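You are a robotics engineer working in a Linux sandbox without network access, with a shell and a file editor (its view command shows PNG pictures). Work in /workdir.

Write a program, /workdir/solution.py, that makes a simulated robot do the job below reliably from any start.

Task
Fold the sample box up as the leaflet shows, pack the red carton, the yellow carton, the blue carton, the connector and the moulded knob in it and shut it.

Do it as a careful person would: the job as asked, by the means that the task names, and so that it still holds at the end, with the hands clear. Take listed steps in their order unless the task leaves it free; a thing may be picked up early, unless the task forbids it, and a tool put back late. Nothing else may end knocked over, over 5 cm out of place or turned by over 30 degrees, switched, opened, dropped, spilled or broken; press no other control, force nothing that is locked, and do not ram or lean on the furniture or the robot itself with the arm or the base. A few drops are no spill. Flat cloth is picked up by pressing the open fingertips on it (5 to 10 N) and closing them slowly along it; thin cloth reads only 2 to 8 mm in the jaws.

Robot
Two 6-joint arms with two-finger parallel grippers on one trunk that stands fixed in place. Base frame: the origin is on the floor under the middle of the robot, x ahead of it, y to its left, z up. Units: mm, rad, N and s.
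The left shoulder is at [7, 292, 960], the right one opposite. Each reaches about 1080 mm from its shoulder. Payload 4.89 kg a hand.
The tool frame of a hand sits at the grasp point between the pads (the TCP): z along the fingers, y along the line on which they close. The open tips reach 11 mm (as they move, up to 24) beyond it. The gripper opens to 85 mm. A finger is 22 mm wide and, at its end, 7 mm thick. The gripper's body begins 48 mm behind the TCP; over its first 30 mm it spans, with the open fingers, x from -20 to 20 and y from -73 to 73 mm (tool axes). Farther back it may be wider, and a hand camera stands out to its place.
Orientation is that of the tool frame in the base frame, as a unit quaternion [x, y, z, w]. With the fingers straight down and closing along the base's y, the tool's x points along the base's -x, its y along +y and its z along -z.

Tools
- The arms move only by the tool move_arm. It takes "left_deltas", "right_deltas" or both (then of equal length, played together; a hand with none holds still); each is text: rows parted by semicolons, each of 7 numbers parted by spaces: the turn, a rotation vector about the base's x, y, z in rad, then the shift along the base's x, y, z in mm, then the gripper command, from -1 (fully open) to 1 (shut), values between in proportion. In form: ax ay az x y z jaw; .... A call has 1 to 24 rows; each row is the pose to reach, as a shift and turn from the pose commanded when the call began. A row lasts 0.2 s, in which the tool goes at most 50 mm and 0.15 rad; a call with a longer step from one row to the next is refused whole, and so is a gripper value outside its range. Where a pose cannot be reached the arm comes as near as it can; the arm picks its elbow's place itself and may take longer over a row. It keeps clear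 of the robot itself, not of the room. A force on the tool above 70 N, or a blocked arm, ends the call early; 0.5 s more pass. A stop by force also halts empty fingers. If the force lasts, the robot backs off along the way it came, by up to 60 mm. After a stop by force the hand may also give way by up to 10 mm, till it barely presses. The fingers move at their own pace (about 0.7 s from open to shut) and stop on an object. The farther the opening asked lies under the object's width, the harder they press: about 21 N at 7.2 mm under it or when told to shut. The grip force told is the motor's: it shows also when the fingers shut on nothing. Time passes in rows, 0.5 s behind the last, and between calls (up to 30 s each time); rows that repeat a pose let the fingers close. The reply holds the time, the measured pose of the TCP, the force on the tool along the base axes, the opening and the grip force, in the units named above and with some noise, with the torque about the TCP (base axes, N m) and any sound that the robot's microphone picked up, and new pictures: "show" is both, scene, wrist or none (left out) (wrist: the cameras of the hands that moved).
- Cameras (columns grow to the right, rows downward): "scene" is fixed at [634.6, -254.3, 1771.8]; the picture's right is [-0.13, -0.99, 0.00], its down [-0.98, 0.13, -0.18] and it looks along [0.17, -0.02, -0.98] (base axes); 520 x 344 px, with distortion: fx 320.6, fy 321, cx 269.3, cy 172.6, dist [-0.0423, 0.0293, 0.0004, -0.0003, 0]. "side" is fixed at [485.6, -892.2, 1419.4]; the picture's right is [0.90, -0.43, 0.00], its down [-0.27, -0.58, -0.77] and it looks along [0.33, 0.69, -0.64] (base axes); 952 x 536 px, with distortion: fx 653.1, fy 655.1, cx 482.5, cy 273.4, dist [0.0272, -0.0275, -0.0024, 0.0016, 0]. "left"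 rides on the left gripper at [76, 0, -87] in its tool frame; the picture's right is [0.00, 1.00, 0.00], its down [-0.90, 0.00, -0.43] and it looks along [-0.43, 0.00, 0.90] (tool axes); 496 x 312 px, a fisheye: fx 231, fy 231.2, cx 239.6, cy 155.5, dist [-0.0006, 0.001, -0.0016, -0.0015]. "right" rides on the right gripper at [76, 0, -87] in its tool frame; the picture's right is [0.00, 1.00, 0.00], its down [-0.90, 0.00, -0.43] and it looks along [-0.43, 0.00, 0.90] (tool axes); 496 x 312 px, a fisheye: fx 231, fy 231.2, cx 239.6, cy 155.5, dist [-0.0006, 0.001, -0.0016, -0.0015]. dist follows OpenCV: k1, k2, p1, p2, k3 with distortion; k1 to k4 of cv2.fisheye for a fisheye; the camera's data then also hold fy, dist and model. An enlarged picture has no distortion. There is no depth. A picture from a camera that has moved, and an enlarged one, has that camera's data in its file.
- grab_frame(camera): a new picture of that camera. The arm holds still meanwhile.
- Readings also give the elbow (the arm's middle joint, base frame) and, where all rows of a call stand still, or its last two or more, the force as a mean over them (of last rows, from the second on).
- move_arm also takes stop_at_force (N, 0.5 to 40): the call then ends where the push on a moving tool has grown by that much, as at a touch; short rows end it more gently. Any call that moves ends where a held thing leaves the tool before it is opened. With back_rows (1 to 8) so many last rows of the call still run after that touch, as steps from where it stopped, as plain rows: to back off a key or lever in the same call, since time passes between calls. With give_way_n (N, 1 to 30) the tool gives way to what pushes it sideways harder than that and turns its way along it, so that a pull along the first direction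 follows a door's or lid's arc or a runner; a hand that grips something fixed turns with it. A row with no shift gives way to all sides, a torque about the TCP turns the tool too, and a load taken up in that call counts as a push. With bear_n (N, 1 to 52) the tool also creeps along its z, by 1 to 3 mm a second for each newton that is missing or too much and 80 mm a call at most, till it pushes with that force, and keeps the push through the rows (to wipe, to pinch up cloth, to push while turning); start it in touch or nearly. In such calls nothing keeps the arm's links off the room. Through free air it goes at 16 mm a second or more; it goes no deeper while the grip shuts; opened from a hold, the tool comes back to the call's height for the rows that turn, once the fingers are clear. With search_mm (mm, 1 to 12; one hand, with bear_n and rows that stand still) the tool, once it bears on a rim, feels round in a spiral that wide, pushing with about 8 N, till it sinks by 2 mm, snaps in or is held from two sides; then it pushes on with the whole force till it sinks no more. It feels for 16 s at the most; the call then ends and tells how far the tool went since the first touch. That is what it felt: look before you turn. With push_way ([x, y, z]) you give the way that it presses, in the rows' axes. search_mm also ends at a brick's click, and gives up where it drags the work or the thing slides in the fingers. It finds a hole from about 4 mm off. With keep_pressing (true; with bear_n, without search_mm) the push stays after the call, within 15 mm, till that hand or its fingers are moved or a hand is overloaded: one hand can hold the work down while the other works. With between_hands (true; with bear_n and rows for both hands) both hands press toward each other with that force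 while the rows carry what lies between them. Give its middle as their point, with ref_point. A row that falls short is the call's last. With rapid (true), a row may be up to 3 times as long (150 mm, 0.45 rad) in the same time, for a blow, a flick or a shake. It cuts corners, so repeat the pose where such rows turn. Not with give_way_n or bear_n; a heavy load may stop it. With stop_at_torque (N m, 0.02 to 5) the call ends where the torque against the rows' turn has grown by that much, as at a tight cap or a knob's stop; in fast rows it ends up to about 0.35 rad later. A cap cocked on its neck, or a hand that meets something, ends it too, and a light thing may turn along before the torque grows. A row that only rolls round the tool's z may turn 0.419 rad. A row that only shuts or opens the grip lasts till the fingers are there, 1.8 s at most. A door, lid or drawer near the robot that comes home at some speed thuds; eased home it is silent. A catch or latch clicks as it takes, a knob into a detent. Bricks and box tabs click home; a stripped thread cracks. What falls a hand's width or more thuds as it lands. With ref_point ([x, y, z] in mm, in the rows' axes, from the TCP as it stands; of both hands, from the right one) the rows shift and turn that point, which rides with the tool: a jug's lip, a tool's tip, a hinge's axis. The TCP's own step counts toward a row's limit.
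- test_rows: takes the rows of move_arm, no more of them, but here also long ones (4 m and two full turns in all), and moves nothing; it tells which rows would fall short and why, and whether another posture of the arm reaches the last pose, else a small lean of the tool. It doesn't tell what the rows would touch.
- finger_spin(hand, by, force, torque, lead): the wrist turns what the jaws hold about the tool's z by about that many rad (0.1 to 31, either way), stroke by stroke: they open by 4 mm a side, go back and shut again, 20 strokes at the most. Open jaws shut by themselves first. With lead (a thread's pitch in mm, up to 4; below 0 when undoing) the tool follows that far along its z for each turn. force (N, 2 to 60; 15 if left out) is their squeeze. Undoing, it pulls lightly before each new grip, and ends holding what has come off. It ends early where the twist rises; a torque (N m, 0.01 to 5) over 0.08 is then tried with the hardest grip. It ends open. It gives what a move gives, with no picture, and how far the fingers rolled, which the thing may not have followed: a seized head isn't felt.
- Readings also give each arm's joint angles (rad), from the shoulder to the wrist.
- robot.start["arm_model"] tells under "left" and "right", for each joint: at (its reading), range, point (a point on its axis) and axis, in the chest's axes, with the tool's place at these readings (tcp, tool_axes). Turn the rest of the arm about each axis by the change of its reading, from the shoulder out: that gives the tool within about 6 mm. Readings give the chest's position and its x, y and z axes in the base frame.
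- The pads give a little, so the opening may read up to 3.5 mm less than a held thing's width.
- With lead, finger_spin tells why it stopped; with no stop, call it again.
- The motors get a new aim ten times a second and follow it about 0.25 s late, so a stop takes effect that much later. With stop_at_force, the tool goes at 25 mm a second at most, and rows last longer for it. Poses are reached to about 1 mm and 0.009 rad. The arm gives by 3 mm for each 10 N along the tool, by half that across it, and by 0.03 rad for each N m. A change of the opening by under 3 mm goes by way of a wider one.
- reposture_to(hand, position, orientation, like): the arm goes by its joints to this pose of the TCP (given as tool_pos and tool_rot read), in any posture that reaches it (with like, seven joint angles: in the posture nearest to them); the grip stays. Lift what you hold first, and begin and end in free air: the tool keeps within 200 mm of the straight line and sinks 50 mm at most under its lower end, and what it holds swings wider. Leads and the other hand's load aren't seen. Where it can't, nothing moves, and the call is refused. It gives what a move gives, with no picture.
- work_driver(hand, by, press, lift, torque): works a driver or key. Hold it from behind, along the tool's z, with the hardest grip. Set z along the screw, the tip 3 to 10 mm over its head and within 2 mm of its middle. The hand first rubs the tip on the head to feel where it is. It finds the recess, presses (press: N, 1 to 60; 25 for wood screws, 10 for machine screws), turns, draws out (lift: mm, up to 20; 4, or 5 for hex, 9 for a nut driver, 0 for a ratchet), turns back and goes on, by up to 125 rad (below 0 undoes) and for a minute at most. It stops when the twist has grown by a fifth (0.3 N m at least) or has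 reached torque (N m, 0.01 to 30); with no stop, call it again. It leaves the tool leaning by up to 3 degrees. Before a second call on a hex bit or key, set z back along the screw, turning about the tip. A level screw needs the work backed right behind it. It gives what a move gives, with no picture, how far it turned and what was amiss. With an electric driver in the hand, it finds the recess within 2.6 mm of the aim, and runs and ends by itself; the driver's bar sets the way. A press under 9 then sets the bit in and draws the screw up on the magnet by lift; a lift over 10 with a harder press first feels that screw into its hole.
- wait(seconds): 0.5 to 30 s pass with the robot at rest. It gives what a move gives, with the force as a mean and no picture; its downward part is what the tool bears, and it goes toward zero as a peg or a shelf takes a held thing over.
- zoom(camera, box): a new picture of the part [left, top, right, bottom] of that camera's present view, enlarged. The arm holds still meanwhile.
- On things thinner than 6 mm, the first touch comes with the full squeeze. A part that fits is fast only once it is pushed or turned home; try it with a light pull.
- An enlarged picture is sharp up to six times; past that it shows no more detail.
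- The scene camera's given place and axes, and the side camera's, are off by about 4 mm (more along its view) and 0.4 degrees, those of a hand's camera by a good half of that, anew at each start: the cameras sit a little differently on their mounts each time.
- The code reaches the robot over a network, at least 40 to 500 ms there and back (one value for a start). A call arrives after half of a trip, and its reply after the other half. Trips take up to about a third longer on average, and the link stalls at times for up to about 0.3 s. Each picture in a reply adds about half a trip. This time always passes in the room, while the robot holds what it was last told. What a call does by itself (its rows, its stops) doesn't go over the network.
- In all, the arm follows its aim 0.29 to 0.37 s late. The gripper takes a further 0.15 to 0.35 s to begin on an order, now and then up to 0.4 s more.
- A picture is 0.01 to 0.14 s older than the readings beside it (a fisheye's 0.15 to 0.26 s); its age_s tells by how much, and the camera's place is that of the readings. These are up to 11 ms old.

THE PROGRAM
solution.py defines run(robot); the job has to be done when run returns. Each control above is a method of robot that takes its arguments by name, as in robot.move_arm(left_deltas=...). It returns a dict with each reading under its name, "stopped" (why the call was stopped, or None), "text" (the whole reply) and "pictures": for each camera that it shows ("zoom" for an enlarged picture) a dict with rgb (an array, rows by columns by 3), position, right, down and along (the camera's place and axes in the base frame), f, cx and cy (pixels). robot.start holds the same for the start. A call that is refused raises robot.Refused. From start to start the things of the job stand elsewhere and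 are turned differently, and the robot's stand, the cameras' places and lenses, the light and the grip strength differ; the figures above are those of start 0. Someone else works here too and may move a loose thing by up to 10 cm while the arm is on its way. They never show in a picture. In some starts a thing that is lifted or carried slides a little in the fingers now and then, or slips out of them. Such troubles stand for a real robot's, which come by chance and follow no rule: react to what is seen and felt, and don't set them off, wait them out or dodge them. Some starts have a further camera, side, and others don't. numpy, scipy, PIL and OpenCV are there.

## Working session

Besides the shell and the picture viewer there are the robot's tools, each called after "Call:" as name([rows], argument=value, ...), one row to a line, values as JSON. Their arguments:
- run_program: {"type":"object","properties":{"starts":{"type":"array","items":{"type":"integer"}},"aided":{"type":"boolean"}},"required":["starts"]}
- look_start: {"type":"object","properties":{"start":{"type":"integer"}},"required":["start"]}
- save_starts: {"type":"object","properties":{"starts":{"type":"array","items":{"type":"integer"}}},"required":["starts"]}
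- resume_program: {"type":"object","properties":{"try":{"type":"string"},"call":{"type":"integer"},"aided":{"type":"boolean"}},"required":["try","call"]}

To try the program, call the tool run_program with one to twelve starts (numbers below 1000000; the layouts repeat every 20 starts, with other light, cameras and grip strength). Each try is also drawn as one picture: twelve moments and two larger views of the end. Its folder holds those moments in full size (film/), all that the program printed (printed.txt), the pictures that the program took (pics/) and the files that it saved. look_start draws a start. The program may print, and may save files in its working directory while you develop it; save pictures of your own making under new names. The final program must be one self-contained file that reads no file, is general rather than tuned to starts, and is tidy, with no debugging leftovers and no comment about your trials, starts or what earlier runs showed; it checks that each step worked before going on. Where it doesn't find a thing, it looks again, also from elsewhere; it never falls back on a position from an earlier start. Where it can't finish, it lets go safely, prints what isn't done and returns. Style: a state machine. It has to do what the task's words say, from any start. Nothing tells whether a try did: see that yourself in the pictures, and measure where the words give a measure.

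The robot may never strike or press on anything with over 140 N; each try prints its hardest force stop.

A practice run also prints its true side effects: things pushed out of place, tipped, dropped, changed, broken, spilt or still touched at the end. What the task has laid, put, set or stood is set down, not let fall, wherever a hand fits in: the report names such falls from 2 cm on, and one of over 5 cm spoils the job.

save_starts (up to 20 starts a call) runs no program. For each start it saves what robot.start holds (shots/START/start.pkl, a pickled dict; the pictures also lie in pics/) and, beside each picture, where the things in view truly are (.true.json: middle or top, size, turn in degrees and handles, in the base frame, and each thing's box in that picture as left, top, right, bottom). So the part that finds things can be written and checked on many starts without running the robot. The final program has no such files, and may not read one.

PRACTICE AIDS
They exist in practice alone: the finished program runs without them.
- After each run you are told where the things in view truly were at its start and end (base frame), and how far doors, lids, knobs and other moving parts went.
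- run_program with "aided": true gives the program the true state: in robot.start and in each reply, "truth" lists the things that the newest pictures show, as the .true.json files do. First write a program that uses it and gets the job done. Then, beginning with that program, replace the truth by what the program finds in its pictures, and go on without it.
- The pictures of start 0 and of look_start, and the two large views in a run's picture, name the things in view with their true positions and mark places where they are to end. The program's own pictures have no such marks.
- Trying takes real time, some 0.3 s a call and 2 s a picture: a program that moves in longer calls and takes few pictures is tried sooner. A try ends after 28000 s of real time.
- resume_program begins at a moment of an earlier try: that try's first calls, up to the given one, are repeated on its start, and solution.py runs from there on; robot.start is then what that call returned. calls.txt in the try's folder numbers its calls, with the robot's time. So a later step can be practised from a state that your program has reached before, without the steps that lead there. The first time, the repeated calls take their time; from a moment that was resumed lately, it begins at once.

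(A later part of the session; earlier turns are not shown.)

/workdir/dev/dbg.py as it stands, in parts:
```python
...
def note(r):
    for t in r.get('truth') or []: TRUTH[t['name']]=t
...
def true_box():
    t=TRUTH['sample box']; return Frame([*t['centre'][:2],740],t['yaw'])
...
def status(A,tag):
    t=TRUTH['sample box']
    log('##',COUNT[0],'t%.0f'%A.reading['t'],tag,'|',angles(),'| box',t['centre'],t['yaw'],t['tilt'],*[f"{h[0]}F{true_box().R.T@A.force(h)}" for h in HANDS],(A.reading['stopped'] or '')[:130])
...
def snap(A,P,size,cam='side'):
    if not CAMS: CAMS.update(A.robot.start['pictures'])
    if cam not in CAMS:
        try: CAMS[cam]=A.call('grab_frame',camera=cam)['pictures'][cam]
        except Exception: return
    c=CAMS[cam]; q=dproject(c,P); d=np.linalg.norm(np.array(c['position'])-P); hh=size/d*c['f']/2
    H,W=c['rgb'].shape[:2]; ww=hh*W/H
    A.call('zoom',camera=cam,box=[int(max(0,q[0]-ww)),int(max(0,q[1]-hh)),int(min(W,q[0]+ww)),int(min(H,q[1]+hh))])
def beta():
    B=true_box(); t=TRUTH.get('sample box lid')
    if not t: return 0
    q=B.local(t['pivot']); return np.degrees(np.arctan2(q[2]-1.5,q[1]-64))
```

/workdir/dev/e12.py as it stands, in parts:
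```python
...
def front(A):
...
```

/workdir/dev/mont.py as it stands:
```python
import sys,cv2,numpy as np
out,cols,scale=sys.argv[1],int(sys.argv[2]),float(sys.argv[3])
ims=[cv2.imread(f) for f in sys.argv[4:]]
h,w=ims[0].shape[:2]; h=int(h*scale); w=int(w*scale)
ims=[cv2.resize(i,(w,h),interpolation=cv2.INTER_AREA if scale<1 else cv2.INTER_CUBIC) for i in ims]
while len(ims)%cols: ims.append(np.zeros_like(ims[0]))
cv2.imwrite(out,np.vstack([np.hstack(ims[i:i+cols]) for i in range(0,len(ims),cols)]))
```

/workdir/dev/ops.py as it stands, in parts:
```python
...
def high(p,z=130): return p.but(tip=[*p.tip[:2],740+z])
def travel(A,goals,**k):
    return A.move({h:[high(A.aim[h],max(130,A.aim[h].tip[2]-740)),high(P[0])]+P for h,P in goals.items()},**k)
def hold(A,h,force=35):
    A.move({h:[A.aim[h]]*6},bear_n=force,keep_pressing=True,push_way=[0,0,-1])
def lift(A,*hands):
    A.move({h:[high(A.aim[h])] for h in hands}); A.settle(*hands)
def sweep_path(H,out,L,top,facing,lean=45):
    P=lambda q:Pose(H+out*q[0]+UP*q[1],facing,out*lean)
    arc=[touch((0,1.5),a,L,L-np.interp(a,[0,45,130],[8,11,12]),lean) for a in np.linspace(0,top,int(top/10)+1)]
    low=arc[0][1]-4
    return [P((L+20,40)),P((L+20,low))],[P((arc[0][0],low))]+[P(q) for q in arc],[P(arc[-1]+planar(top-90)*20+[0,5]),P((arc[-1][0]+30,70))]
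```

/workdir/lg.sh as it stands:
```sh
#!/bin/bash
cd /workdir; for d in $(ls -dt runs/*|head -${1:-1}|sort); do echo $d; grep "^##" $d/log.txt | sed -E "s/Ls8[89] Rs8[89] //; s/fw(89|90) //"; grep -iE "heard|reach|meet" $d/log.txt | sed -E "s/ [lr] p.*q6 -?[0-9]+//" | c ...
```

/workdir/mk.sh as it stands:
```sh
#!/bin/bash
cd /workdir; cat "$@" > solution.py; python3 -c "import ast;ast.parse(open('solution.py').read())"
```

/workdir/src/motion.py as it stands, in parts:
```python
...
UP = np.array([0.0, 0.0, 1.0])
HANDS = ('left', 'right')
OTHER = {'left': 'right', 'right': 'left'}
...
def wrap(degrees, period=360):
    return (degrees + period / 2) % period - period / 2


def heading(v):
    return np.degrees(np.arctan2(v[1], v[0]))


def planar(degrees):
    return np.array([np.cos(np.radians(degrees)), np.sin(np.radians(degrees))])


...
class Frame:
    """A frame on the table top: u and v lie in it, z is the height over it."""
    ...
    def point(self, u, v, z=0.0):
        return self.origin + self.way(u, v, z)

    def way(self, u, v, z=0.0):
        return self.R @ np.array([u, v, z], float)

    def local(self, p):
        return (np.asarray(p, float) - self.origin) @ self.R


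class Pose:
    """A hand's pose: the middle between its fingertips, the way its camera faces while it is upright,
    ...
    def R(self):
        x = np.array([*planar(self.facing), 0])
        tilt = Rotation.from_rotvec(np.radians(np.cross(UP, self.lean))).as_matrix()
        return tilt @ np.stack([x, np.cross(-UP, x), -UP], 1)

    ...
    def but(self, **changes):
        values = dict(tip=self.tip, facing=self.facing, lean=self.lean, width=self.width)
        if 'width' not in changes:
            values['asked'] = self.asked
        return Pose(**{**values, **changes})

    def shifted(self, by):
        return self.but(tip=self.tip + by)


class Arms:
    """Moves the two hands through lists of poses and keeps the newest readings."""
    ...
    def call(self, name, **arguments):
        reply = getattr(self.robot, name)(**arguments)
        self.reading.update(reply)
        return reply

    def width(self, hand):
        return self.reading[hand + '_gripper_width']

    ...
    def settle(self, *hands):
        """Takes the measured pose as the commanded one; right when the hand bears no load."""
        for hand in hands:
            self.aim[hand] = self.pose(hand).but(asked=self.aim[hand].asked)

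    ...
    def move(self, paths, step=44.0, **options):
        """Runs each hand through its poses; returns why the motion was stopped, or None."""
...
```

Call:
resume_program(try="026_start8", call=96, aided=true)

```text
start 8: the program ran to its end; ended at 275 s after 17 calls; force stops 0; side effects: sb box lid is still touched; picture: runs/028_start8/film.png
truly, at the start (base frame, mm): sample box middle [744.0, -184.0, 741.0], turned -94.0 degrees; red carton middle [942.0, -517.0, 748.0], turned -93.0 degrees; sample box inside top [745.0, -184.0, 743.0], turned -94.0 degrees; yellow carton middle [650.0, -349.0, 748.0], turned -66.0 degrees; blue carton middle [853.0, -366.0, 748.0], turned -17.0 degrees; connector middle [943.0, -33.0, 748.0], turned 4.0 degrees; moulded knob middle [761.0, 34.0, 748.0], turned 83.0 degrees; sample box left front ear middle [665.0, -71.0, 741.0], turned to -0.0 degrees (shut 90.0, open 0.0); sample box right front ear middle [650.0, -285.0, 741.0], turned to -0.0 degrees (shut 90.0, open 0.0); sample box left side middle [752.0, -77.0, 741.0], turned to 0.0 degrees (shut 90.0, open 0.0); sample box inner wall middle [612.0, -175.0, 741.0], turned to 0.0 degrees (shut 90.0, open 0.0); sample box wall top middle [635.0, -176.0, 741.0], turned to -0.0 degrees (shut 90.0, open 0.0); sample box right side middle [736.0, -291.0, 741.0], turned to 0.0 degrees (shut 90.0, open 0.0); sample box front wall middle [659.0, -178.0, 741.0], turned to -0.0 degrees (shut 90.0, open 0.0); sample box right back ear middle [820.0, -297.0, 741.0], turned to 0.0 degrees (shut 90.0, open 0.0); sample box left back ear middle [835.0, -84.0, 741.0], turned to 0.0 degrees (shut 90.0, open 0.0)
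truly, at the end (base frame, mm): sample box middle [761.0, -169.0, 741.0], turned 81.0 degrees; red carton middle [942.0, -517.0, 748.0], turned -93.0 degrees; sample box inside top [759.0, -168.0, 743.0], turned 81.0 degrees; yellow carton middle [650.0, -349.0, 748.0], turned -66.0 degrees; blue carton middle [853.0, -366.0, 748.0], turned -17.0 degrees; connector middle [943.0, -33.0, 748.0], turned 4.0 degrees; moulded knob middle [761.0, 34.0, 748.0], turned 83.0 degrees; sample box lid flap middle [789.0, -173.0, 844.0], turned to 88.5 degrees (shut 90.0, open 0.0); sample box right lid wing middle [758.0, -84.0, 809.0], turned to 86.4 degrees (shut 90.0, open 0.0); sample box lid middle [734.0, -164.0, 819.0], turned to 63.2 degrees (shut 90.0, open 0.0); sample box wall top middle [821.0, -178.0, 783.0], turned to 83.5 degrees (shut 90.0, open 0.0); sample box right side middle [775.0, -83.0, 762.0], turned to 89.4 degrees (shut 90.0, open 0.0); sample box right back ear middle [710.0, -96.0, 762.0], turned to 88.5 degrees (shut 90.0, open 0.0); sample box front wall middle [824.0, -179.0, 762.0], turned to 89.3 degrees (shut 90.0, open 0.0); sample box inner wall middle [817.0, -178.0, 763.0], turned to 95.4 degrees (shut 90.0, open 0.0); sample box back wall middle [693.0, -158.0, 762.0], turned to 77.4 degrees (shut 90.0, open 0.0)
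truly, parts that move: sample box left front ear turns from 90 (shut) to 0 (open) degrees: -0 at the start, -0 to 89.5 on the way, 89.5 at the end; sample box right front ear turns from 90 (shut) to 0 (open) degrees: -0 at the start, -0 to -0 on the way, -0 at the end; sample box left side turns from 90 (shut) to 0 (open) degrees: 0 at the start, 0 to 88.6 on the way, 88.6 at the end; sample box inner wall turns from 90 (shut) to 0 (open) degrees: 0 at the start, 0 to 100.6 on the way, 95.4 at the end; sample box wall top turns from 90 (shut) to 0 (open) degrees: -0 at the start, -0 to 83.7 on the way, 83.5 at the end; sample box right side turns from 90 (shut) to 0 (open) degrees: 0 at the start, 0 to 89.4 on the way, 89.4 at the end; sample box front wall turns from 90 (shut) to 0 (open) degrees: -0 at the start, -0 to 90.7 on the way, 89.3 at the end; sample box right back ear turns from 90 (shut) to 0 (open) degrees: 0 at the start, 0 to 99.8 on the way, 88.5 at the end
```

```bash
cd /workdir && ./lg.sh; python3 dev/mont.py pics/m.png 2 0.6 $(ls -dt runs/*|head -1)/pics/*zoom.png
```

```text
runs/028_start8
## 1 t248 ready | Rs89 RB98 wt84 iw95 bw91 lid73 tk95 Rw86 | box [762.0, -171.0, 741.0] 89.0 0 lF[ 2.   5.9 15.6] rF[-0.3 -0.1 -0.2] 
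## 2 t249 push -62 b91 | Rs89 RB96 wt84 iw95 bw91 lid73 tk95 Lw86 Rw86 | box [762.0, -172.0, 741.0] 89.0 0 lF[ 1.8  5.4 16.5] rF[0.1 0.5 0.4] 
## 3 t250 push -57 b91 | Rs89 RB94 wt84 iw95 bw91 lid73 tk94 Lw86 Rw86 | box [762.0, -172.0, 741.0] 89.0 0 lF[ 2.5  5.8 16. ] rF[-0.6 -1.  -0.5] 
## 4 t251 push -53 b91 | Rs89 RB90 fw91 wt84 iw95 bw91 lid73 tk96 Lw86 Rw86 | box [761.0, -171.0, 741.0] 88.0 0 lF[ 1.3  7.4 17.9] rF[-1.9 -8.5  0.2] 
## 5 t252 push -49 b91 | Rs89 RB90 wt84 iw95 bw90 lid81 tk96 Lw86 Rw87 | box [755.0, -169.0, 741.0] 84.0 0 lF[-0.1  1.   0.6] rF[-0.3 -0.2  0.9] 
## 6 t254 in b91 | Rs89 RB90 wt84 iw95 bw90 lid85 tk94 Lw86 Rw87 | box [755.0, -169.0, 741.0] 84.0 0 lF[-0.1 -0.8  2. ] rF[-0.   0.2  0.6] 
## 9 t256 holder off b89 | Rs89 LF90 RB90 wt84 iw95 bw90 lid86 tk93 Lw86 Rw87 | box [756.0, -169.0, 741.0] 83.0 0 lF[-0.4  1.3  0.2] rF[-0.5  1.1 -0.7] 
## 10 t257 down b89 | Rs89 LF90 RB90 wt84 iw95 bw90 lid90 tk90 Lw86 Rw87 | box [756.0, -169.0, 741.0] 83.0 0 lF[0.8 0.4 2.8] rF[ 0.1 -0.5  0.4] 
## 11 t258 down b91 | Rs89 LF90 RB90 wt84 iw95 bw90 lid93 tk88 Lw86 Rw87 | box [756.0, -169.0, 741.0] 83.0 0 lF[-1.1 -0.  10.8] rF[-0.7 -0.6 -0.9] 
## 12 t259 down b91 | Rs89 LF90 RB90 wt84 iw95 bw90 lid93 tk88 Lw86 Rw87 | box [756.0, -169.0, 741.0] 83.0 0 lF[ 1.   4.5 24.4] rF[-0.2 -0.  -0.3] 
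## 13 t262 held b91 | Rs89 LF90 RB90 wt84 iw95 bw90 lid93 tk88 Lw86 Rw87 | box [756.0, -169.0, 741.0] 83.0 0 lF[ 1.6  3.9 24.7] rF[ 0.7 -0.2  0.5] 
## 15 t264 lifted b77 | Rs89 LF90 RB88 wt84 iw95 bw77 lid63 tk88 Lw86 Rw86 | box [761.0, -169.0, 741.0] 81.0 0 lF[ 0.5  0.6 -0.1] rF[0.4 0.1 0.1] 
## 16 t275 free b77 | Rs89 LF90 RB88 wt84 iw95 bw77 lid63 tk88 Lw86 Rw86 | box [761.0, -169.0, 741.0] 81.0 0 lF[0.4 0.6 0. ] rF[ 0.7  0.9 -0.1] 
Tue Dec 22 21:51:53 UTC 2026
```

View /workdir/pics/m.png

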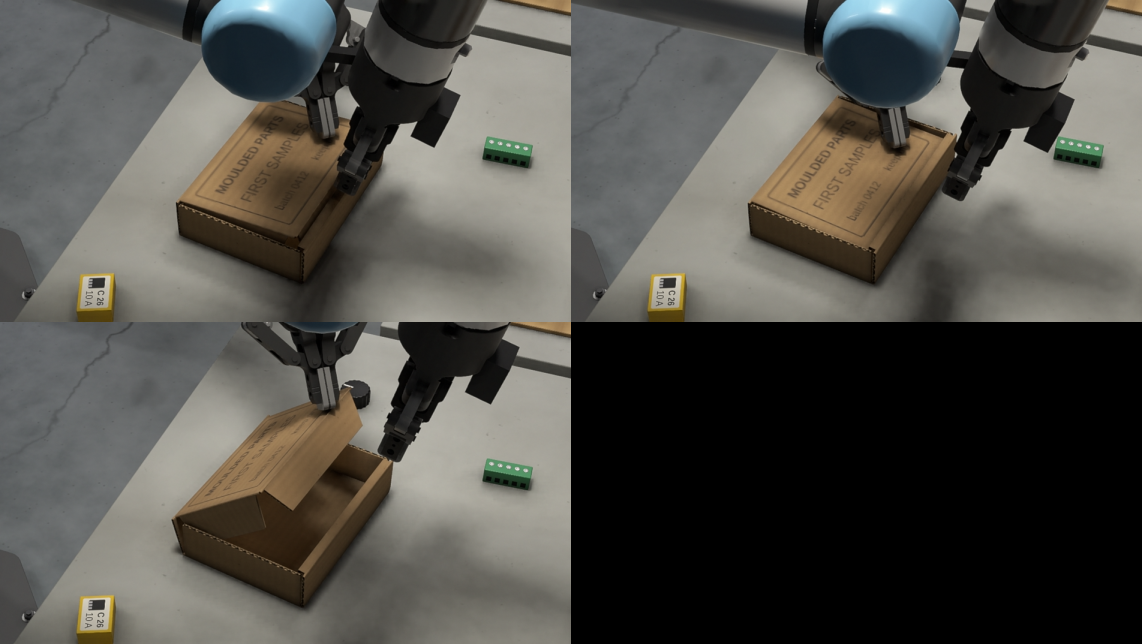

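```bash
cd /workdir
cat > dev/close.py <<'E'

def finger_points(width):
    back=np.arange(0,60,1.0)
    thick=np.interp(back,[0,6.9,7,30,52,60],[7,7,13,15,33,39]); wide=np.where(back<7,11,14)
    return np.array([(sx*x,sy*(width/2+y),-t) for t,k,x in zip(back,thick,wide) for sx in (-1,0,1) for sy in (-1,1) for y in (0,k)])
def onto(pose,B,hinge,angle,radius,u,length,half=84):
    """pose moved so that the fingers touch from outside a panel hinged along u at hinge (v,z), pointing at angle"""
    e=np.array([0,*planar(angle)]); n=np.array([0,*planar(angle+90)])
    tip=np.array([u,*hinge])+radius*e
    q=finger_points(pose.width)@pose.R.T@B.R
    along=radius+q@e
    over=q[(along<=length)&(along>=0)&(abs(u+q[:,0])<=half)]
    return pose.but(tip=B.point(*(tip-(1.5+(over@n).max())*n)))
def back_wall_path(B,s):
    az=B.way(s*np.cos(np.radians(30)),np.sin(np.radians(30)))
    P=lambda a:onto(Pose(B.origin,heading(az),az*np.interp(a,[0,40,90],[62,62,50])),B,(64,1.5),a,np.interp(a,[0,22,50,90],[135,128,62,52]),s*60,163)
    return [P(a) for a in np.linspace(0,93,14)]
def hook(B,s,lid,gap=2,z=31):
    """open hand: rear fingertip behind the back wall, front one on the lid (lid: degrees from upright)"""
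    def pose(th):
        p=Pose(B.origin,heading(B.way(s,0)),B.way(s*18,th),85); y=p.R[:,1]*np.sign(p.R[:,1]@B.way(0,1))
        q=finger_points(85)@p.R.T@B.R; rear=q[q@(B.R.T@y)>0]; front=q[q@(B.R.T@y)<0]
        k=rear[np.argmin(rear[:,1])]; tip=np.array([s*25,65.5+gap-k[1],z-k[2]])
        n=np.array([0,*planar(180+lid)])
        return p.but(tip=B.point(*tip)),((tip+front-[0,64,44])@n).max()+1.5
    th=optimize.brentq(lambda t:pose(t)[1],-10,80)
    return pose(th)[0]
def ridge(lid): return np.array([64,44])+118.5*planar(90+lid)
def shut_box(A,B,h,o,s):
    Y=lambda v,z,lean=(18,22):Pose(B.point(-20*s,v,z),heading(B.way(-0.25*s,-1)),B.way(-s*lean[0],-lean[1]))
    first=hook(B,s,45,8)
    def X(beta,lam,r):
        hinge=np.array([64,1.5])+42.5*planar(beta); e=planar(beta+lam)
        q=finger_points(85)@first.R.T@B.R; n=np.array([0,*planar(beta+lam+90)]); k=q[np.argmax(q@n)]
        c=hinge+r*e-1.5*n[1:]
        return first.but(tip=B.point(25*s,c[0]-k[1],c[1]-k[2]))
    path=[X(b,l,r) for b,l,r in ((35,10,62),(50,15,62),(70,18,64),(90,20,66),(90,30,69),(90,40,72))]
    if travel(A,{o:[Y(-61,65)],h:[high(path[0],170),path[0]]}): return
    A.settle(*HANDS)
    A.move({o:[Y(-61,52)]}); hold(A,o,35); status(A,'holding b%.0f'%beta())
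    A.move({h:path[:4]},step=20); status(A,'back up b%.0f'%beta())
    A.move({h:path[4:]},step=12); status(A,'lid40 b%.0f'%beta())
    snap(A,B.point(0,0,70),330)
    A.move({o:[A.aim[o].shifted(UP*16),Y(-115,70)]}); A.settle(o); status(A,'holder off b%.0f'%beta())
    A.move({h:[hook(B,s,a,g) for a,g in((48,7),(56,4))]},step=10); status(A,'lid56 b%.0f'%beta())
    A.move({h:[hook(B,s,a,g) for a,g in((62,2),(68,1))]},step=10,stop_at_force=20); status(A,'lid68 b%.0f'%beta())
    snap(A,B.point(0,0,70),330)
    T=lambda lid,tau,d:onto(Y(0,0,(10,20)),B,ridge(lid),90+lid+tau,d,-20*s,33)
    def T(lid,tau,d):
        p=Y(0,0,(10,20)); q=finger_points(0)@p.R.T@B.R; q=q[:12*12]; n=np.array([0,*planar(180+lid+tau)]); k=q[np.argmax(q@np.array([0,*planar(-30)]))]
        c=ridge(lid)+d*planar(90+lid+tau)-1.5*n[1:]
        return p.but(tip=B.point(-20*s,c[0]-k[1],c[1]-k[2]))
    A.move({o:[Y(-115,115),T(68,30,24).shifted(UP*18)]}); A.settle(o)
    for rng in ((30,45,60),(75,90),(100,108)):
        A.move({o:[T(68,t,np.interp(t,[30,108],[25,22])) for t in rng]},step=8); status(A,'tuck %d b%.0f'%(rng[-1],beta()))
    snap(A,B.point(0,0,70),330)
    A.move({h:[hook(B,s,72,1),hook(B,s,77,1)],o:[T(72,106,20),T(77,104,16)]},step=5); status(A,'entered b%.0f'%beta())
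    A.move({o:[A.aim[o].shifted(B.way(0,-30,4))]}); status(A,'Y off b%.0f'%beta())
    snap(A,B.point(0,0,70),330)
    A.move({h:[hook(B,s,a,1) for a in(84,90,95)]},step=5,stop_at_force=15); status(A,'down b%.0f'%beta())
    A.call('wait',seconds=3); status(A,'held b%.0f'%beta())
    A.move({h:[A.aim[h].shifted(B.way(0,10,20)),high(A.aim[h].shifted(B.way(0,60)),190)],o:[high(A.aim[o].shifted(B.way(-60*s,0)),190)]}); status(A,'lifted b%.0f'%beta())
    A.call('wait',seconds=15); status(A,'free b%.0f'%beta())
    snap(A,B.point(0,0,50),300)
def raise_back(A,B,h,o,s):
    path=back_wall_path(B,s); pre=path[0].shifted(B.way(55*s,15,-4))
    F=lambda z:Pose(B.point(-20*s,-5,z),heading(B.way(-0.25*s,-1)),B.way(-20*s,-10))
    if travel(A,{o:[F(10)],h:[high(pre,60)]}): return
    hold(A,o,40); A.settle(h)
    A.move({h:[pre,path[0].shifted(-UP*4)]})
    for a,b in((0,4),(4,8),(8,14)):
        A.move({h:path[a:b]},step=25); status(A,'back %d b%.0f'%(b,beta()))
    A.call('wait',seconds=3); status(A,'back held b%.0f'%beta())
    A.move({h:[path[-1].shifted(B.way(40*s,40,0)),path[-1].shifted(B.way(90*s,50,40))]}); status(A,'back free b%.0f'%beta())
    lift(A,*HANDS)
E
cat > dev/e16.py <<'E'
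def run(robot):
    A=Arms(robot); note(robot.start); XF=591; B=true_box(); h='right'
    goal=Frame([XF+165,-170,740],90)
    G=lambda F,z,w,asked=None,tilt=0:Pose(F.point(0,-60.7,z),F.yaw,F.way(0,-tilt),w,asked)
    A.move({'left':[Pose([560,230,960],180)]})
    travel(A,{h:[G(B,60,30)]}); A.settle(h)
    A.move({h:[G(B,12,30)]+[G(B,12,9,0)]*3}); status(A,'pinched w%.1f'%A.width(h))
    pivot=B.point(0,37); end=goal.point(0,37); path=[G(B,40,9,0,4)]
    for k in np.linspace(0,1,9)[1:]:
        yaw=B.yaw+(wrap(goal.yaw-B.yaw+180)-180)*k; F=Frame(pivot+(end-pivot)*k,yaw); F=Frame(F.point(0,-37),yaw)
        path.append(G(F,40,9,0,4))
    A.move({h:path}); status(A,'turned')
    A.move({h:[G(goal,16,9,0),G(goal,11.5,9,0)]+[G(goal,11.5,30)]*2},step=10); lift(A,h); status(A,'down')
    def holder(B,s): return Pose(B.point(25*s,146,9),B.yaw+90,B.way(25*s,0))
    for h,s,top in (('left',1,135),('right',-1,147)):
        B=true_box()
        pre,arc,post=sweep_path(B.point(81.8*s,193),B.way(s,0),33,top,B.yaw+90)
        travel(A,{OTHER[h]:[holder(B,-s)],h:pre[:1]}); hold(A,OTHER[h],40); A.settle(h)
        A.move({h:pre[1:]+arc})
        A.call('wait',seconds=3); status(A,'wing held')
        A.move({h:arc[::-3][1:4]+[high(arc[::-3][3],70)]}); status(A,'wing free')
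        if s==1: lift(A,*HANDS)
    B=true_box()
    pre,arc,post=sweep_path(B.point(-25,225),B.way(0,1),33,115,B.yaw+180,40)
    travel(A,{h:pre[:1]}); A.settle(h)
    A.move({h:pre[1:]+arc})
    A.call('wait',seconds=2); status(A,'tuck held')
    A.move({h:arc[::-3][1:4]+[high(arc[::-3][3],70)]}); status(A,'tuck free')
    lift(A,*HANDS); status(A,'done')
    A.move({'right':[Pose([560,-400,900],-90)]})
    raise_back(A,true_box(),'left','right',1)
    snap(A,B.point(0,50,30),360)
    shut_box(A,true_box(),'left','right',1)
E
./mk.sh src/motion.py dev/dbg.py dev/ops.py dev/close.py dev/e16.py; cd /tmp && cat > t.py <<'E'
exec(open('/workdir/solution.py').read())
B=Frame([757,-172,740],90)
for p in back_wall_path(B,1):
    q=finger_points(0)@p.R.T+p.tip; print(B.local(p.tip), 'minz %.0f'%(q[:,2].min()-740), 'min z over table',(q[q[:,0]>591][:,2].min()-740 if (q[:,0]>591).any() else None), p.tcp-242*p.R[:,2])
for a in (45,56,68,77,90,95):
    p=hook(B,1,a); print(a,B.local(p.tip),B.R.T@p.lean,p.tcp-242*p.R[:,2])
E
python3 t.py
```

```text
[ 60.  199.  -30.2] minz -40 min z over table None [440.6  91.4 834.7]
[ 60.  199.4 -11.5] minz -21 min z over table None [440.2  91.4 853.4]
[ 60.  197.2   7.1] minz -3 min z over table None [442.4  91.4 872. ]
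[ 60.  193.1  23.3] minz 14 min z over table None [446.4  91.4 888.2]
[ 60.  175.1  32.6] minz 23 min z over table 48.21872327134952 [464.5  91.4 897.5]
[ 60.  155.9  37.4] minz 28 min z over table 27.705346616151587 [483.7  91.4 902.3]
[ 60.  137.4  38.2] minz 29 min z over table 28.509179184603568 [503.   90.1 905.9]
[ 60.  120.5  35.1] minz 26 min z over table 25.58543788582233 [521.8  86.7 909.8]
[ 60.  113.4  41.3] minz 32 min z over table 31.95302430683796 [530.9  83.1 922.8]
[ 60.  106.6  45.8] minz 37 min z over table 36.70213522815709 [539.9  79.3 934. ]
[60.  99.2 49.4] minz 40 min z over table 40.4793522547119 [549.6  75.4 944.2]
[60.  91.4 51.9] minz 43 min z over table 43.18084154298538 [559.8  71.3 953.1]
[60.  83.3 53.3] minz 45 min z over table 44.7269223923538 [570.3  67.  960.7]
[60.  75.  54.1] minz 46 min z over table 45.72249421263621 [580.1  64.5 965.1]
45 [25.  42.2 66.5] [18.  51.2  0. ] [521.  -78.9 954.2]
56 [25.  36.8 61.8] [18.  41.6  0. ] [555.1 -75.5 979.8]
68 [25.  31.8 55.6] [18.  30.8  0. ] [ 597.9  -72.5 1001.2]
77 [25.  28.8 50.3] [18.  22.4  0. ] [ 633.2  -70.8 1012.1]
90 [25.  25.9 41.6] [18. 10.  0.] [ 687.9  -69.2 1018.5]
95 [25.  25.3 38.1] [18.   5.1  0. ] [ 709.6  -68.9 1017.7]
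```

Call:
resume_program(try="022_start8", call=53, aided=true)

```text
start 8: the program ran to its end; ended at 287 s after 58 calls; force stops 4, the hardest at 95 N; side effects: none; picture: runs/029_start8/film.png
truly, at the start (base frame, mm): sample box middle [744.0, -184.0, 741.0], turned -94.0 degrees; red carton middle [942.0, -517.0, 748.0], turned -93.0 degrees; sample box inside top [745.0, -184.0, 743.0], turned -94.0 degrees; yellow carton middle [650.0, -349.0, 748.0], turned -66.0 degrees; blue carton middle [853.0, -366.0, 748.0], turned -17.0 degrees; connector middle [943.0, -33.0, 748.0], turned 4.0 degrees; moulded knob middle [761.0, 34.0, 748.0], turned 83.0 degrees; sample box left front ear middle [665.0, -71.0, 741.0], turned to -0.0 degrees (shut 90.0, open 0.0); sample box right front ear middle [650.0, -285.0, 741.0], turned to -0.0 degrees (shut 90.0, open 0.0); sample box left side middle [752.0, -77.0, 741.0], turned to 0.0 degrees (shut 90.0, open 0.0); sample box inner wall middle [612.0, -175.0, 741.0], turned to 0.0 degrees (shut 90.0, open 0.0); sample box wall top middle [635.0, -176.0, 741.0], turned to -0.0 degrees (shut 90.0, open 0.0); sample box right side middle [736.0, -291.0, 741.0], turned to 0.0 degrees (shut 90.0, open 0.0); sample box front wall middle [659.0, -178.0, 741.0], turned to -0.0 degrees (shut 90.0, open 0.0); sample box right back ear middle [820.0, -297.0, 741.0], turned to 0.0 degrees (shut 90.0, open 0.0); sample box left back ear middle [835.0, -84.0, 741.0], turned to 0.0 degrees (shut 90.0, open 0.0)
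truly, at the end (base frame, mm): sample box middle [830.0, -174.0, 742.0], turned 104.0 degrees; red carton middle [942.0, -517.0, 748.0], turned -93.0 degrees; sample box inside top [828.0, -174.0, 743.0], turned 104.0 degrees; yellow carton middle [650.0, -349.0, 748.0], turned -66.0 degrees; blue carton middle [853.0, -366.0, 748.0], turned -17.0 degrees; connector middle [943.0, -33.0, 748.0], turned 4.0 degrees; moulded knob middle [761.0, 34.0, 748.0], turned 83.0 degrees; sample box right lid wing middle [646.0, -127.0, 755.0], turned to 63.1 degrees (shut 90.0, open 0.0); sample box lid flap middle [602.0, -230.0, 753.0], turned to 46.0 degrees (shut 90.0, open 0.0); sample box lid middle [670.0, -213.0, 742.0], turned to -0.0 degrees (shut 90.0, open 0.0); sample box left side middle [850.0, -259.0, 762.0], turned to 88.3 degrees (shut 90.0, open 0.0); sample box wall top middle [889.0, -159.0, 783.0], turned to 78.1 degrees (shut 90.0, open 0.0); sample box left front ear middle [903.0, -219.0, 763.0], turned to 89.7 degrees (shut 90.0, open 0.0); sample box left back ear middle [782.0, -252.0, 763.0], turned to 79.7 degrees (shut 90.0, open 0.0); sample box right back ear middle [752.0, -127.0, 763.0], turned to 80.5 degrees (shut 90.0, open 0.0); sample box inner wall middle [885.0, -160.0, 764.0], turned to 100.6 degrees (shut 90.0, open 0.0)
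truly, parts that move: sample box left front ear turns from 90 (shut) to 0 (open) degrees: -0 at the start, -0 to 89.8 on the way, 89.7 at the end; sample box right front ear turns from 90 (shut) to 0 (open) degrees: -0 at the start, -0 to 89.5 on the way, 89.5 at the end; sample box left side turns from 90 (shut) to 0 (open) degrees: 0 at the start, 0 to 88.7 on the way, 88.3 at the end; sample box inner wall turns from 90 (shut) to 0 (open) degrees: 0 at the start, 0 to 100.6 on the way, 100.6 at the end; sample box wall top turns from 90 (shut) to 0 (open) degrees: -0 at the start, -0 to 80.6 on the way, 78.1 at the end; sample box right side turns from 90 (shut) to 0 (open) degrees: 0 at the start, 0 to 88.7 on the way, 88.3 at the end; sample box front wall turns from 90 (shut) to 0 (open) degrees: -0 at the start, -0 to 89.7 on the way, 89.4 at the end; sample box right back ear turns from 90 (shut) to 0 (open) degrees: 0 at the start, 0 to 89.3 on the way, 80.5 at the end
```

```bash
cd /workdir && ./lg.sh; python3 dev/mont.py pics/m.png 2 0.7 $(ls -dt runs/*|head -1)/pics/*zoom.png
```

```text
runs/029_start8
## 3 t150 pinched w9.8 | RF90 LB80 RB80 wt80 iw100 | box [686.0, -179.0, 742.0] -93.0 0 lF[-0.4  0.1 -0.2] rF[ 0.5 -0.3  0.4] 
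## 5 t157 turned | RF90 LB80 RB80 wt80 iw100 | box [755.0, -172.0, 774.0] 90.0 4 lF[ 0.8 -0.2 -0.3] rF[ 0.  -0.5 -0.7] 
## 7 t161 down | RF90 LB80 RB80 wt78 iw100 | box [755.0, -172.0, 742.0] 90.0 0 lF[-0.6  0.3 -0.5] rF[-0.2 -0.7 -0.1] 
## 11 t176 wing held | RF90 LB80 RB80 wt78 iw100 Rw128 | box [755.0, -172.0, 742.0] 90.0 0 lF[3.6 0.  1.8] rF[ 0.3 10.  40.5] 
## 12 t179 wing free | RF90 LB80 RB80 wt78 iw100 Rw72 | box [755.0, -172.0, 742.0] 90.0 0 lF[-0.2  0.2 -0.4] rF[ 0.1  8.5 41.1] 
## 17 t194 wing held | RF90 LB80 RB80 wt78 iw100 Lw139 Rw72 | box [756.0, -172.0, 742.0] 90.0 0 lF[ 5.9  7.9 38.8] rF[-3.7 -1.2  2.1] 
## 18 t196 wing free | RF90 LB80 RB80 wt78 iw100 Lw79 Rw72 | box [756.0, -172.0, 742.0] 90.0 0 lF[ 5.4  7.7 39.9] rF[ 0.5 -0.3 -0.3] 
## 21 t208 tuck held | RF90 LB80 RB80 wt78 iw100 tk107 Lw79 Rw72 | box [756.0, -172.0, 742.0] 90.0 0 lF[ 4.   6.5 39.3] rF[ 0.7  4.2 -1.3] 
## 22 t210 tuck free | RF90 LB80 RB80 wt78 iw100 tk46 Lw79 Rw72 | box [756.0, -172.0, 742.0] 90.0 0 lF[ 3.3  6.  37.9] rF[0.1 0.2 0. ] 
## 23 t212 done | RF90 LB80 RB80 wt78 iw100 tk46 Lw79 Rw72 | box [756.0, -172.0, 742.0] 90.0 0 lF[-0.1  0.2 -0.5] rF[-0.2 -0.4  0.4] 
## 28 t225 back 4 b12 | RF90 LB80 RB80 wt78 iw100 bw13 lid9 tk46 Lw79 Rw72 | box [756.0, -172.0, 741.0] 90.0 0 lF[ 0.2 -0.1 -0.9] rF[-0.4 10.9 40.3] 
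## 29 t226 back 8 b42 | RF90 LB84 RB84 wt78 iw100 bw42 lid8 tk46 Lw79 Rw72 | box [757.0, -171.0, 741.0] 90.0 0 lF[-0.2  2.7 -1.1] rF[ 0.6 10.3 39.7] 
## 30 t228 back 14 b89 | RF90 LB89 RB89 wt78 iw100 bw88 lid6 tk46 Lw79 Rw72 | box [757.0, -171.0, 741.0] 90.0 0 lF[-0.1  2.7 -0.8] rF[ 0.9  9.  40.5] 
## 31 t232 back held b87 | RF90 LB89 RB89 wt78 iw100 bw88 lid5 tk46 Lw79 Rw72 | box [758.0, -171.0, 741.0] 90.0 0 lF[-0.   1.6 -1. ] rF[ 1.   7.3 40.3] 
## 32 t234 back free b87 | RF90 LB84 RB89 wt78 iw100 bw42 lid5 tk46 Lw79 Rw72 | box [758.0, -171.0, 741.0] 90.0 0 lF[-0.3 -0.  -0.4] rF[-0.5  8.3 39.8] 
## 38 t244 holding b22 | LF90 RF90 LB80 RB89 wt78 iw101 bw42 lid-7 tk46 Lw79 Rw58 | box [807.0, -176.0, 752.0] 105.0 7 lF[-7.5  6.4 44.5] rF[-1.2 -0.7  3.1] 
## 39 t247 back up b-1 | LF90 RF90 LB80 RB89 wt78 iw101 bw42 tk46 Lw79 Rw68 | box [819.0, -165.0, 741.0] 105.0 0 lF[-0.3  2.3 -1.1] rF[ 0.4 -0.2  1.7] stopped in row 10 (left hand): the force on the tool passed its limit at 94 N (the readings are from after the stop); the commande
## 40 t248 lid40 b-1 | LF90 RF90 LB80 RB89 wt78 iw101 bw42 tk46 Lw79 Rw68 | box [819.0, -165.0, 741.0] 105.0 0 lF[-0.2  4.5 -2.9] rF[-0.2 -0.5  0.8] stopped in row 5 (left hand): the force on the tool passed its limit at 95 N (the readings are from after the stop); the commanded
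## 42 t251 holder off b1 | LF90 RF90 LB80 RB89 wt78 iw101 bw42 tk46 Lw79 Rw68 | box [821.0, -165.0, 742.0] 105.0 0 lF[ 0.1  3.4 -2.3] rF[ 0.3  0.7 -0.1] 
## 43 t253 lid56 b1 | LF90 RF90 LB80 RB89 wt78 iw101 bw42 tk46 Lw79 Rw68 | box [821.0, -165.0, 742.0] 105.0 0 lF[ 0.7  5.8 -4.1] rF[ 0.2 -0.3  1.2] stopped in row 6 (left hand): the force on the tool passed its limit at 92 N (the readings are from after the stop); the commanded
## 44 t254 lid68 b-1 | LF90 RF90 LB80 RB89 wt78 iw101 bw42 tk46 Lw79 Rw68 | box [821.0, -165.0, 742.0] 105.0 0 lF[ 2.3  3.  -1.3] rF[ 0.4  0.1 -0.4] stopped in row 2 (left hand): the force on the tool changed by as much as was asked; the commanded pose now lies on the row's line
## 47 t258 tuck 60 b-1 | LF90 RF90 LB80 RB80 wt78 iw101 bw42 tk46 Lw79 Rw68 | box [821.0, -165.0, 742.0] 105.0 0 lF[-0.   0.6 -0.9] rF[-0.3  0.8 -1.2] 
## 48 t259 tuck 90 b-1 | LF90 RF90 LB80 RB80 wt78 iw101 bw42 tk46 Lw79 Rw68 | box [821.0, -165.0, 742.0] 105.0 0 lF[ 0.3  0.4 -1. ] rF[0.3 0.1 0.5] 
## 49 t261 tuck 108 b-1 | LF90 RF90 LB80 RB80 wt78 iw101 tk46 Lw79 Rw68 | box [821.0, -165.0, 742.0] 105.0 0 lF[ 0.6  0.7 -0.5] rF[ 0.8 -0.1 -0.4] 
## 51 t263 entered b1 | LF90 RF90 LB80 RB80 wt78 iw101 tk46 Lw79 Rw65 | box [828.0, -172.0, 742.0] 104.0 0 lF[ 1.9  5.  -1. ] rF[-0.3 -0.   0.5] stopped in row 9 (left hand): the force on the tool passed its limit at 81 N (the readings are from after the stop); the commanded
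## 52 t264 Y off b1 | LF90 RF90 LB80 RB80 wt78 iw101 tk46 Lw79 Rw65 | box [828.0, -172.0, 742.0] 104.0 0 lF[ 0.9  4.2 -1.2] rF[ 0.8 -0.4 -0.1] 
## 54 t266 down b1 | LF90 RF90 LB80 RB80 wt78 iw101 tk46 Lw79 Rw63 | box [830.0, -174.0, 742.0] 104.0 0 lF[-0.8  2.3 -2.9] rF[-0.4 -0.7 -0.4] stopped in row 4 (left hand): the force on the tool changed by as much as was asked; the commanded pose now lies on the row's line
## 55 t270 held b1 | LF90 RF90 LB80 RB80 wt78 iw101 tk46 Lw79 Rw63 | box [830.0, -174.0, 742.0] 104.0 0 lF[-1.5  1.9 -3.1] rF[ 0.1  0.5 -0.2] 
## 56 t271 lifted b1 | LF90 RF90 LB80 RB80 wt78 iw101 tk46 Lw79 Rw63 | box [830.0, -174.0, 742.0] 104.0 0 lF[ 0.2  0.  -0.3] rF[-0.5 -0.2 -0.7] 
## 57 t287 free b1 | LF90 RF90 LB80 RB80 wt78 iw101 tk46 Lw79 Rw63 | box [830.0, -174.0, 742.0] 104.0 0 lF[ 0.5  0.2 -0.1] rF[ 0.1 -0.4 -1. ] 
42 move t 251.2  right hand out of reach, approached as far as the arm can: row 3 (row 3: joint 3 at its end (1 is at the shoulder); short by 8.0 mm and 0.0 rad) stops so far: 2, the hardest at 95 N
46 move t 255.7  right hand out of reach, approached as far as the arm can: row 1 (row 1: joint 3 at its end (1 is at the shoulder); short by 23.0 mm and 0.0 rad) stops so far: 3, the hardest at 95 N
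56 move t 271.3  right hand out of reach, approached as far as the arm can: row 4 (row 4: joint 3 at its end (1 is at the shoulder); short by 13.0 mm and 0.0 rad) stops so far: 4, the hardest at 95 N
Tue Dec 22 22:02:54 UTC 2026
```

View /workdir/pics/m.png

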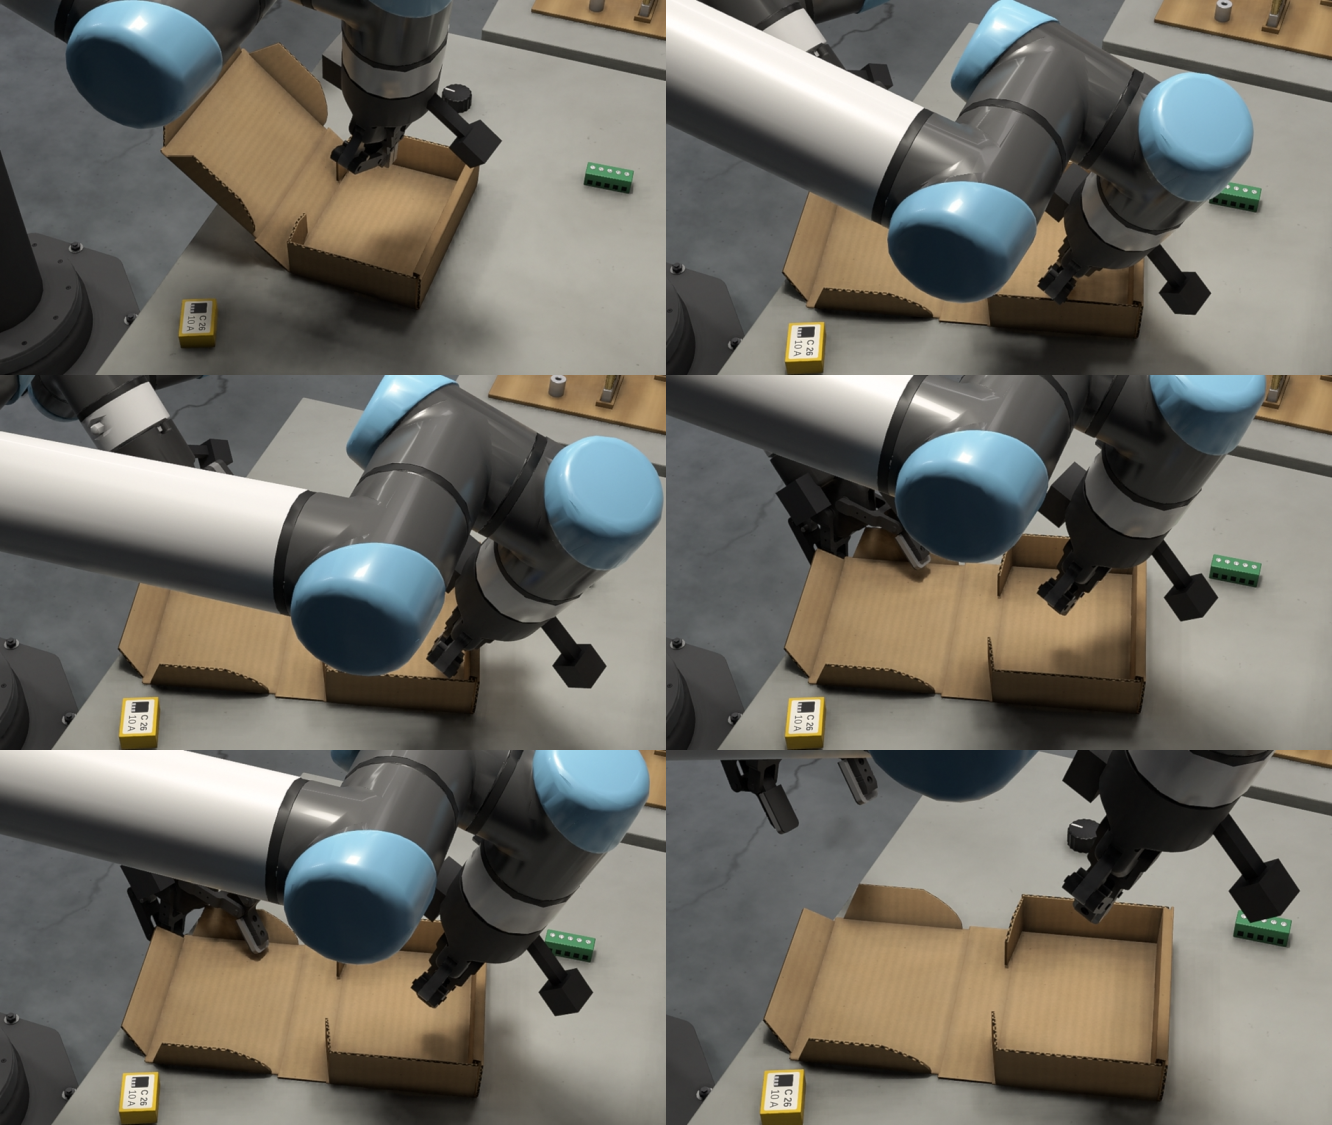

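```bash
cd /workdir
python3 - <<'E'
s=open('dev/close.py').read()
a=s.index('def hook'); b=s.index('def raise_back')
new='''U=47
def hook(B,s,lid,gap=2,z=31):
    """open hand: rear fingertip behind the back wall, front one on the lid (lid: degrees from upright)"""
    def pose(th):
        p=Pose(B.origin,heading(B.way(s,0)),B.way(s*18,th),85); y=p.R[:,1]*np.sign(p.R[:,1]@B.way(0,1))
        q=finger_points(85)@p.R.T@B.R; rear=q[q@(B.R.T@y)>0]; front=q[q@(B.R.T@y)<0]
        k=rear[np.argmin(rear[:,1])]; tip=np.array([s*U-k[0],65.5+gap-k[1],z-k[2]])
        n=np.array([0,*planar(180+lid)])
        return p.but(tip=B.point(*tip)),((tip+front-[0,64,44])@n).max()+1.5
    th=optimize.brentq(lambda t:pose(t)[1],-10,80)
    return pose(th)[0]
def ridge(lid): return np.array([64,44])+118.5*planar(90+lid)
def lid_path(B,s):
    first=hook(B,s,45,8); end=B.R.T@first.lean; u=B.local(first.tip)[0]
    def X(beta,lam,r,k):
        p=first.but(lean=B.R@(end*k+(1-k)*np.array([38*s,48,0])))
        hinge=np.array([64,1.5])+42.5*planar(beta); e=np.array([0,*planar(beta+lam)]); n=np.array([0,*planar(beta+lam+90)])
        q=finger_points(85)@p.R.T@B.R; front=q[np.argsort(q@(B.R.T@p.R[:,2]))[::-1]][:12]; k=front[np.argmax(front@n)]
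        tip=np.array([0,*hinge])+r*e-k; tip[0]=u
        over=(tip+q)[(abs((tip+q)[:,0])<84)&((tip+q-[0,*hinge])@e<120)]
        return p.but(tip=B.point(*(tip-n*(1.5+((over-[0,*hinge])@n).max()))))
    return [X(*x) for x in ((20,3,66,0),(35,4,66,0),(50,5,66,0),(70,8,66,.2),(90,12,67,.5),(90,28,70,.8),(90,42,73,1))]
def shut_box(A,B,h,o,s):
    Y=lambda v,z,lean=(22,20):Pose(B.point(U*s,v,z),heading(B.way(-0.25*s,-1)),B.way(-s*lean[0],-lean[1]))
    path=lid_path(B,s); pre=path[0].shifted(B.way(110*s,0))
    if travel(A,{o:[Y(-59,65)],h:[pre]}): return
    A.settle(*HANDS)
    A.move({o:[Y(-59,52)]}); hold(A,o,35); status(A,'holding b%.0f'%beta())
    if A.move({h:path[:5]},step=25): return
    status(A,'back up b%.0f'%beta())
    if A.move({h:path[5:]},step=12): return
    status(A,'lid42 b%.0f'%beta())
    snap(A,B.point(0,0,70),330)
    A.move({o:[A.aim[o].shifted(UP*16),Y(-110,70)]}); A.settle(o); status(A,'holder off b%.0f'%beta())
    if A.move({h:[hook(B,s,a,g) for a,g in((48,7),(56,4))]},step=10): return
    status(A,'lid56 b%.0f'%beta())
    r=A.move({h:[hook(B,s,a,g) for a,g in((62,2),(68,1))]},step=10,stop_at_force=20); status(A,'lid68 b%.0f'%beta())
    snap(A,B.point(0,0,70),330)
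    if r: return
    def T(lid,tau,d):
        p=Y(0,0,(12,20)).but(facing=heading(B.way(-0.1*s,-1))); q=finger_points(0)@p.R.T@B.R; q=q[:12*12]; n=np.array([0,*planar(180+lid+tau)]); k=q[np.argmax(q@np.array([0,*planar(-30)]))]
        c=ridge(lid)+d*planar(90+lid+tau)-1.5*n[1:]
        return p.but(tip=B.point(U*s-k[0],c[0]-k[1],c[1]-k[2]))
    A.move({o:[Y(-110,115),T(68,30,24).shifted(UP*18)]}); A.settle(o)
    for rng in ((30,45,60),(75,90),(100,108)):
        A.move({o:[T(68,t,np.interp(t,[30,108],[25,22])) for t in rng]},step=8); status(A,'tuck %d b%.0f'%(rng[-1],beta()))
    snap(A,B.point(0,0,70),330)
    r=A.move({h:[hook(B,s,72,1),hook(B,s,77,1)],o:[T(72,106,20),T(77,104,16)]},step=5); status(A,'entered b%.0f'%beta())
    if r: return
    A.move({o:[A.aim[o].shifted(B.way(0,-30,4))]}); status(A,'Y off b%.0f'%beta())
    snap(A,B.point(0,0,70),330)
    A.move({h:[hook(B,s,a,1) for a in(84,90,95)]},step=5,stop_at_force=15); status(A,'down b%.0f'%beta())
    A.call('wait',seconds=3); status(A,'held b%.0f'%beta())
    A.move({h:[A.aim[h].shifted(B.way(0,10,20)),high(A.aim[h].shifted(B.way(0,60)),190)],o:[high(A.aim[o].shifted(B.way(-160*s,0)),150)]}); status(A,'lifted b%.0f'%beta())
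    A.call('wait',seconds=15); status(A,'free b%.0f'%beta())
    snap(A,B.point(0,0,50),300)
'''
open('dev/close.py','w').write(s[:a]+new+s[b:])
E
cat > dev/e17.py <<'E'
def run(robot):
    A=Arms(robot); note(robot.start); B=Frame([758,-171,740],90)
    A.move({'left':[Pose([560,230,960],180)]})
    A.move({'right':[A.aim['right'].shifted(B.way(0,72))]},step=15,bear_n=20,push_way=[0,0,-1])
    A.move({'right':[A.aim['right'].shifted(UP*25)]}); A.settle('right'); lift(A,'right'); status(A,'shifted b%.0f'%beta())
    shut_box(A,true_box(),'left','right',1)
E
./mk.sh src/motion.py dev/dbg.py dev/ops.py dev/close.py dev/e17.py; cd /tmp && cat > t.py <<'E'
exec(open('/workdir/solution.py').read())
B=Frame([686,-172,740],90)
for p in lid_path(B,1)+[hook(B,1,48,7)]:
    q=finger_points(85)@p.R.T+p.tip; print(B.local(p.tip), B.R.T@p.lean, 'min z over table',(q[q[:,0]>591][:,2].min()-740 if (q[:,0]>591).any() else None), p.tcp-242*p.R[:,2])
E
python3 t.py
```

```text
[ 41.8 211.7 -36. ] [38. 48.  0.] min z over table None [300.4   7.4 825.8]
[ 41.8 199.3   4.9] [38. 48.  0.] min z over table None [312.9   7.4 866.7]
[ 41.8 172.1  39.7] [38. 48.  0.] min z over table None [340.    7.4 901.5]
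[ 41.8 130.9  76.3] [34.  48.1  0. ] min z over table 105.43778863393516 [378.2  -5.2 947.1]
[41.8 87.  79.1] [28.  48.2  0. ] min z over table 104.84833043596495 [418.3 -25.2 961.6]
[41.8 67.3 74.2] [22.  48.3  0. ] min z over table 39.63072895738014 [434.8 -46.4 966.3]
[41.8 50.7 65.9] [18.  48.3  0. ] min z over table 25.71936492118118 [449.6 -61.1 963.2]
[41.6 44.4 64.2] [18.  46.3  0. ] min z over table 25.458883644827438 [461.8 -60.5 967.9]
```

```bash
cd /workdir && sed -i 's/np.array(\[38\*s,48,0\])/np.array([42*s,44,0])/' dev/close.py && ./mk.sh src/motion.py dev/dbg.py dev/ops.py dev/close.py dev/e17.py
```

```text
(no output)
```

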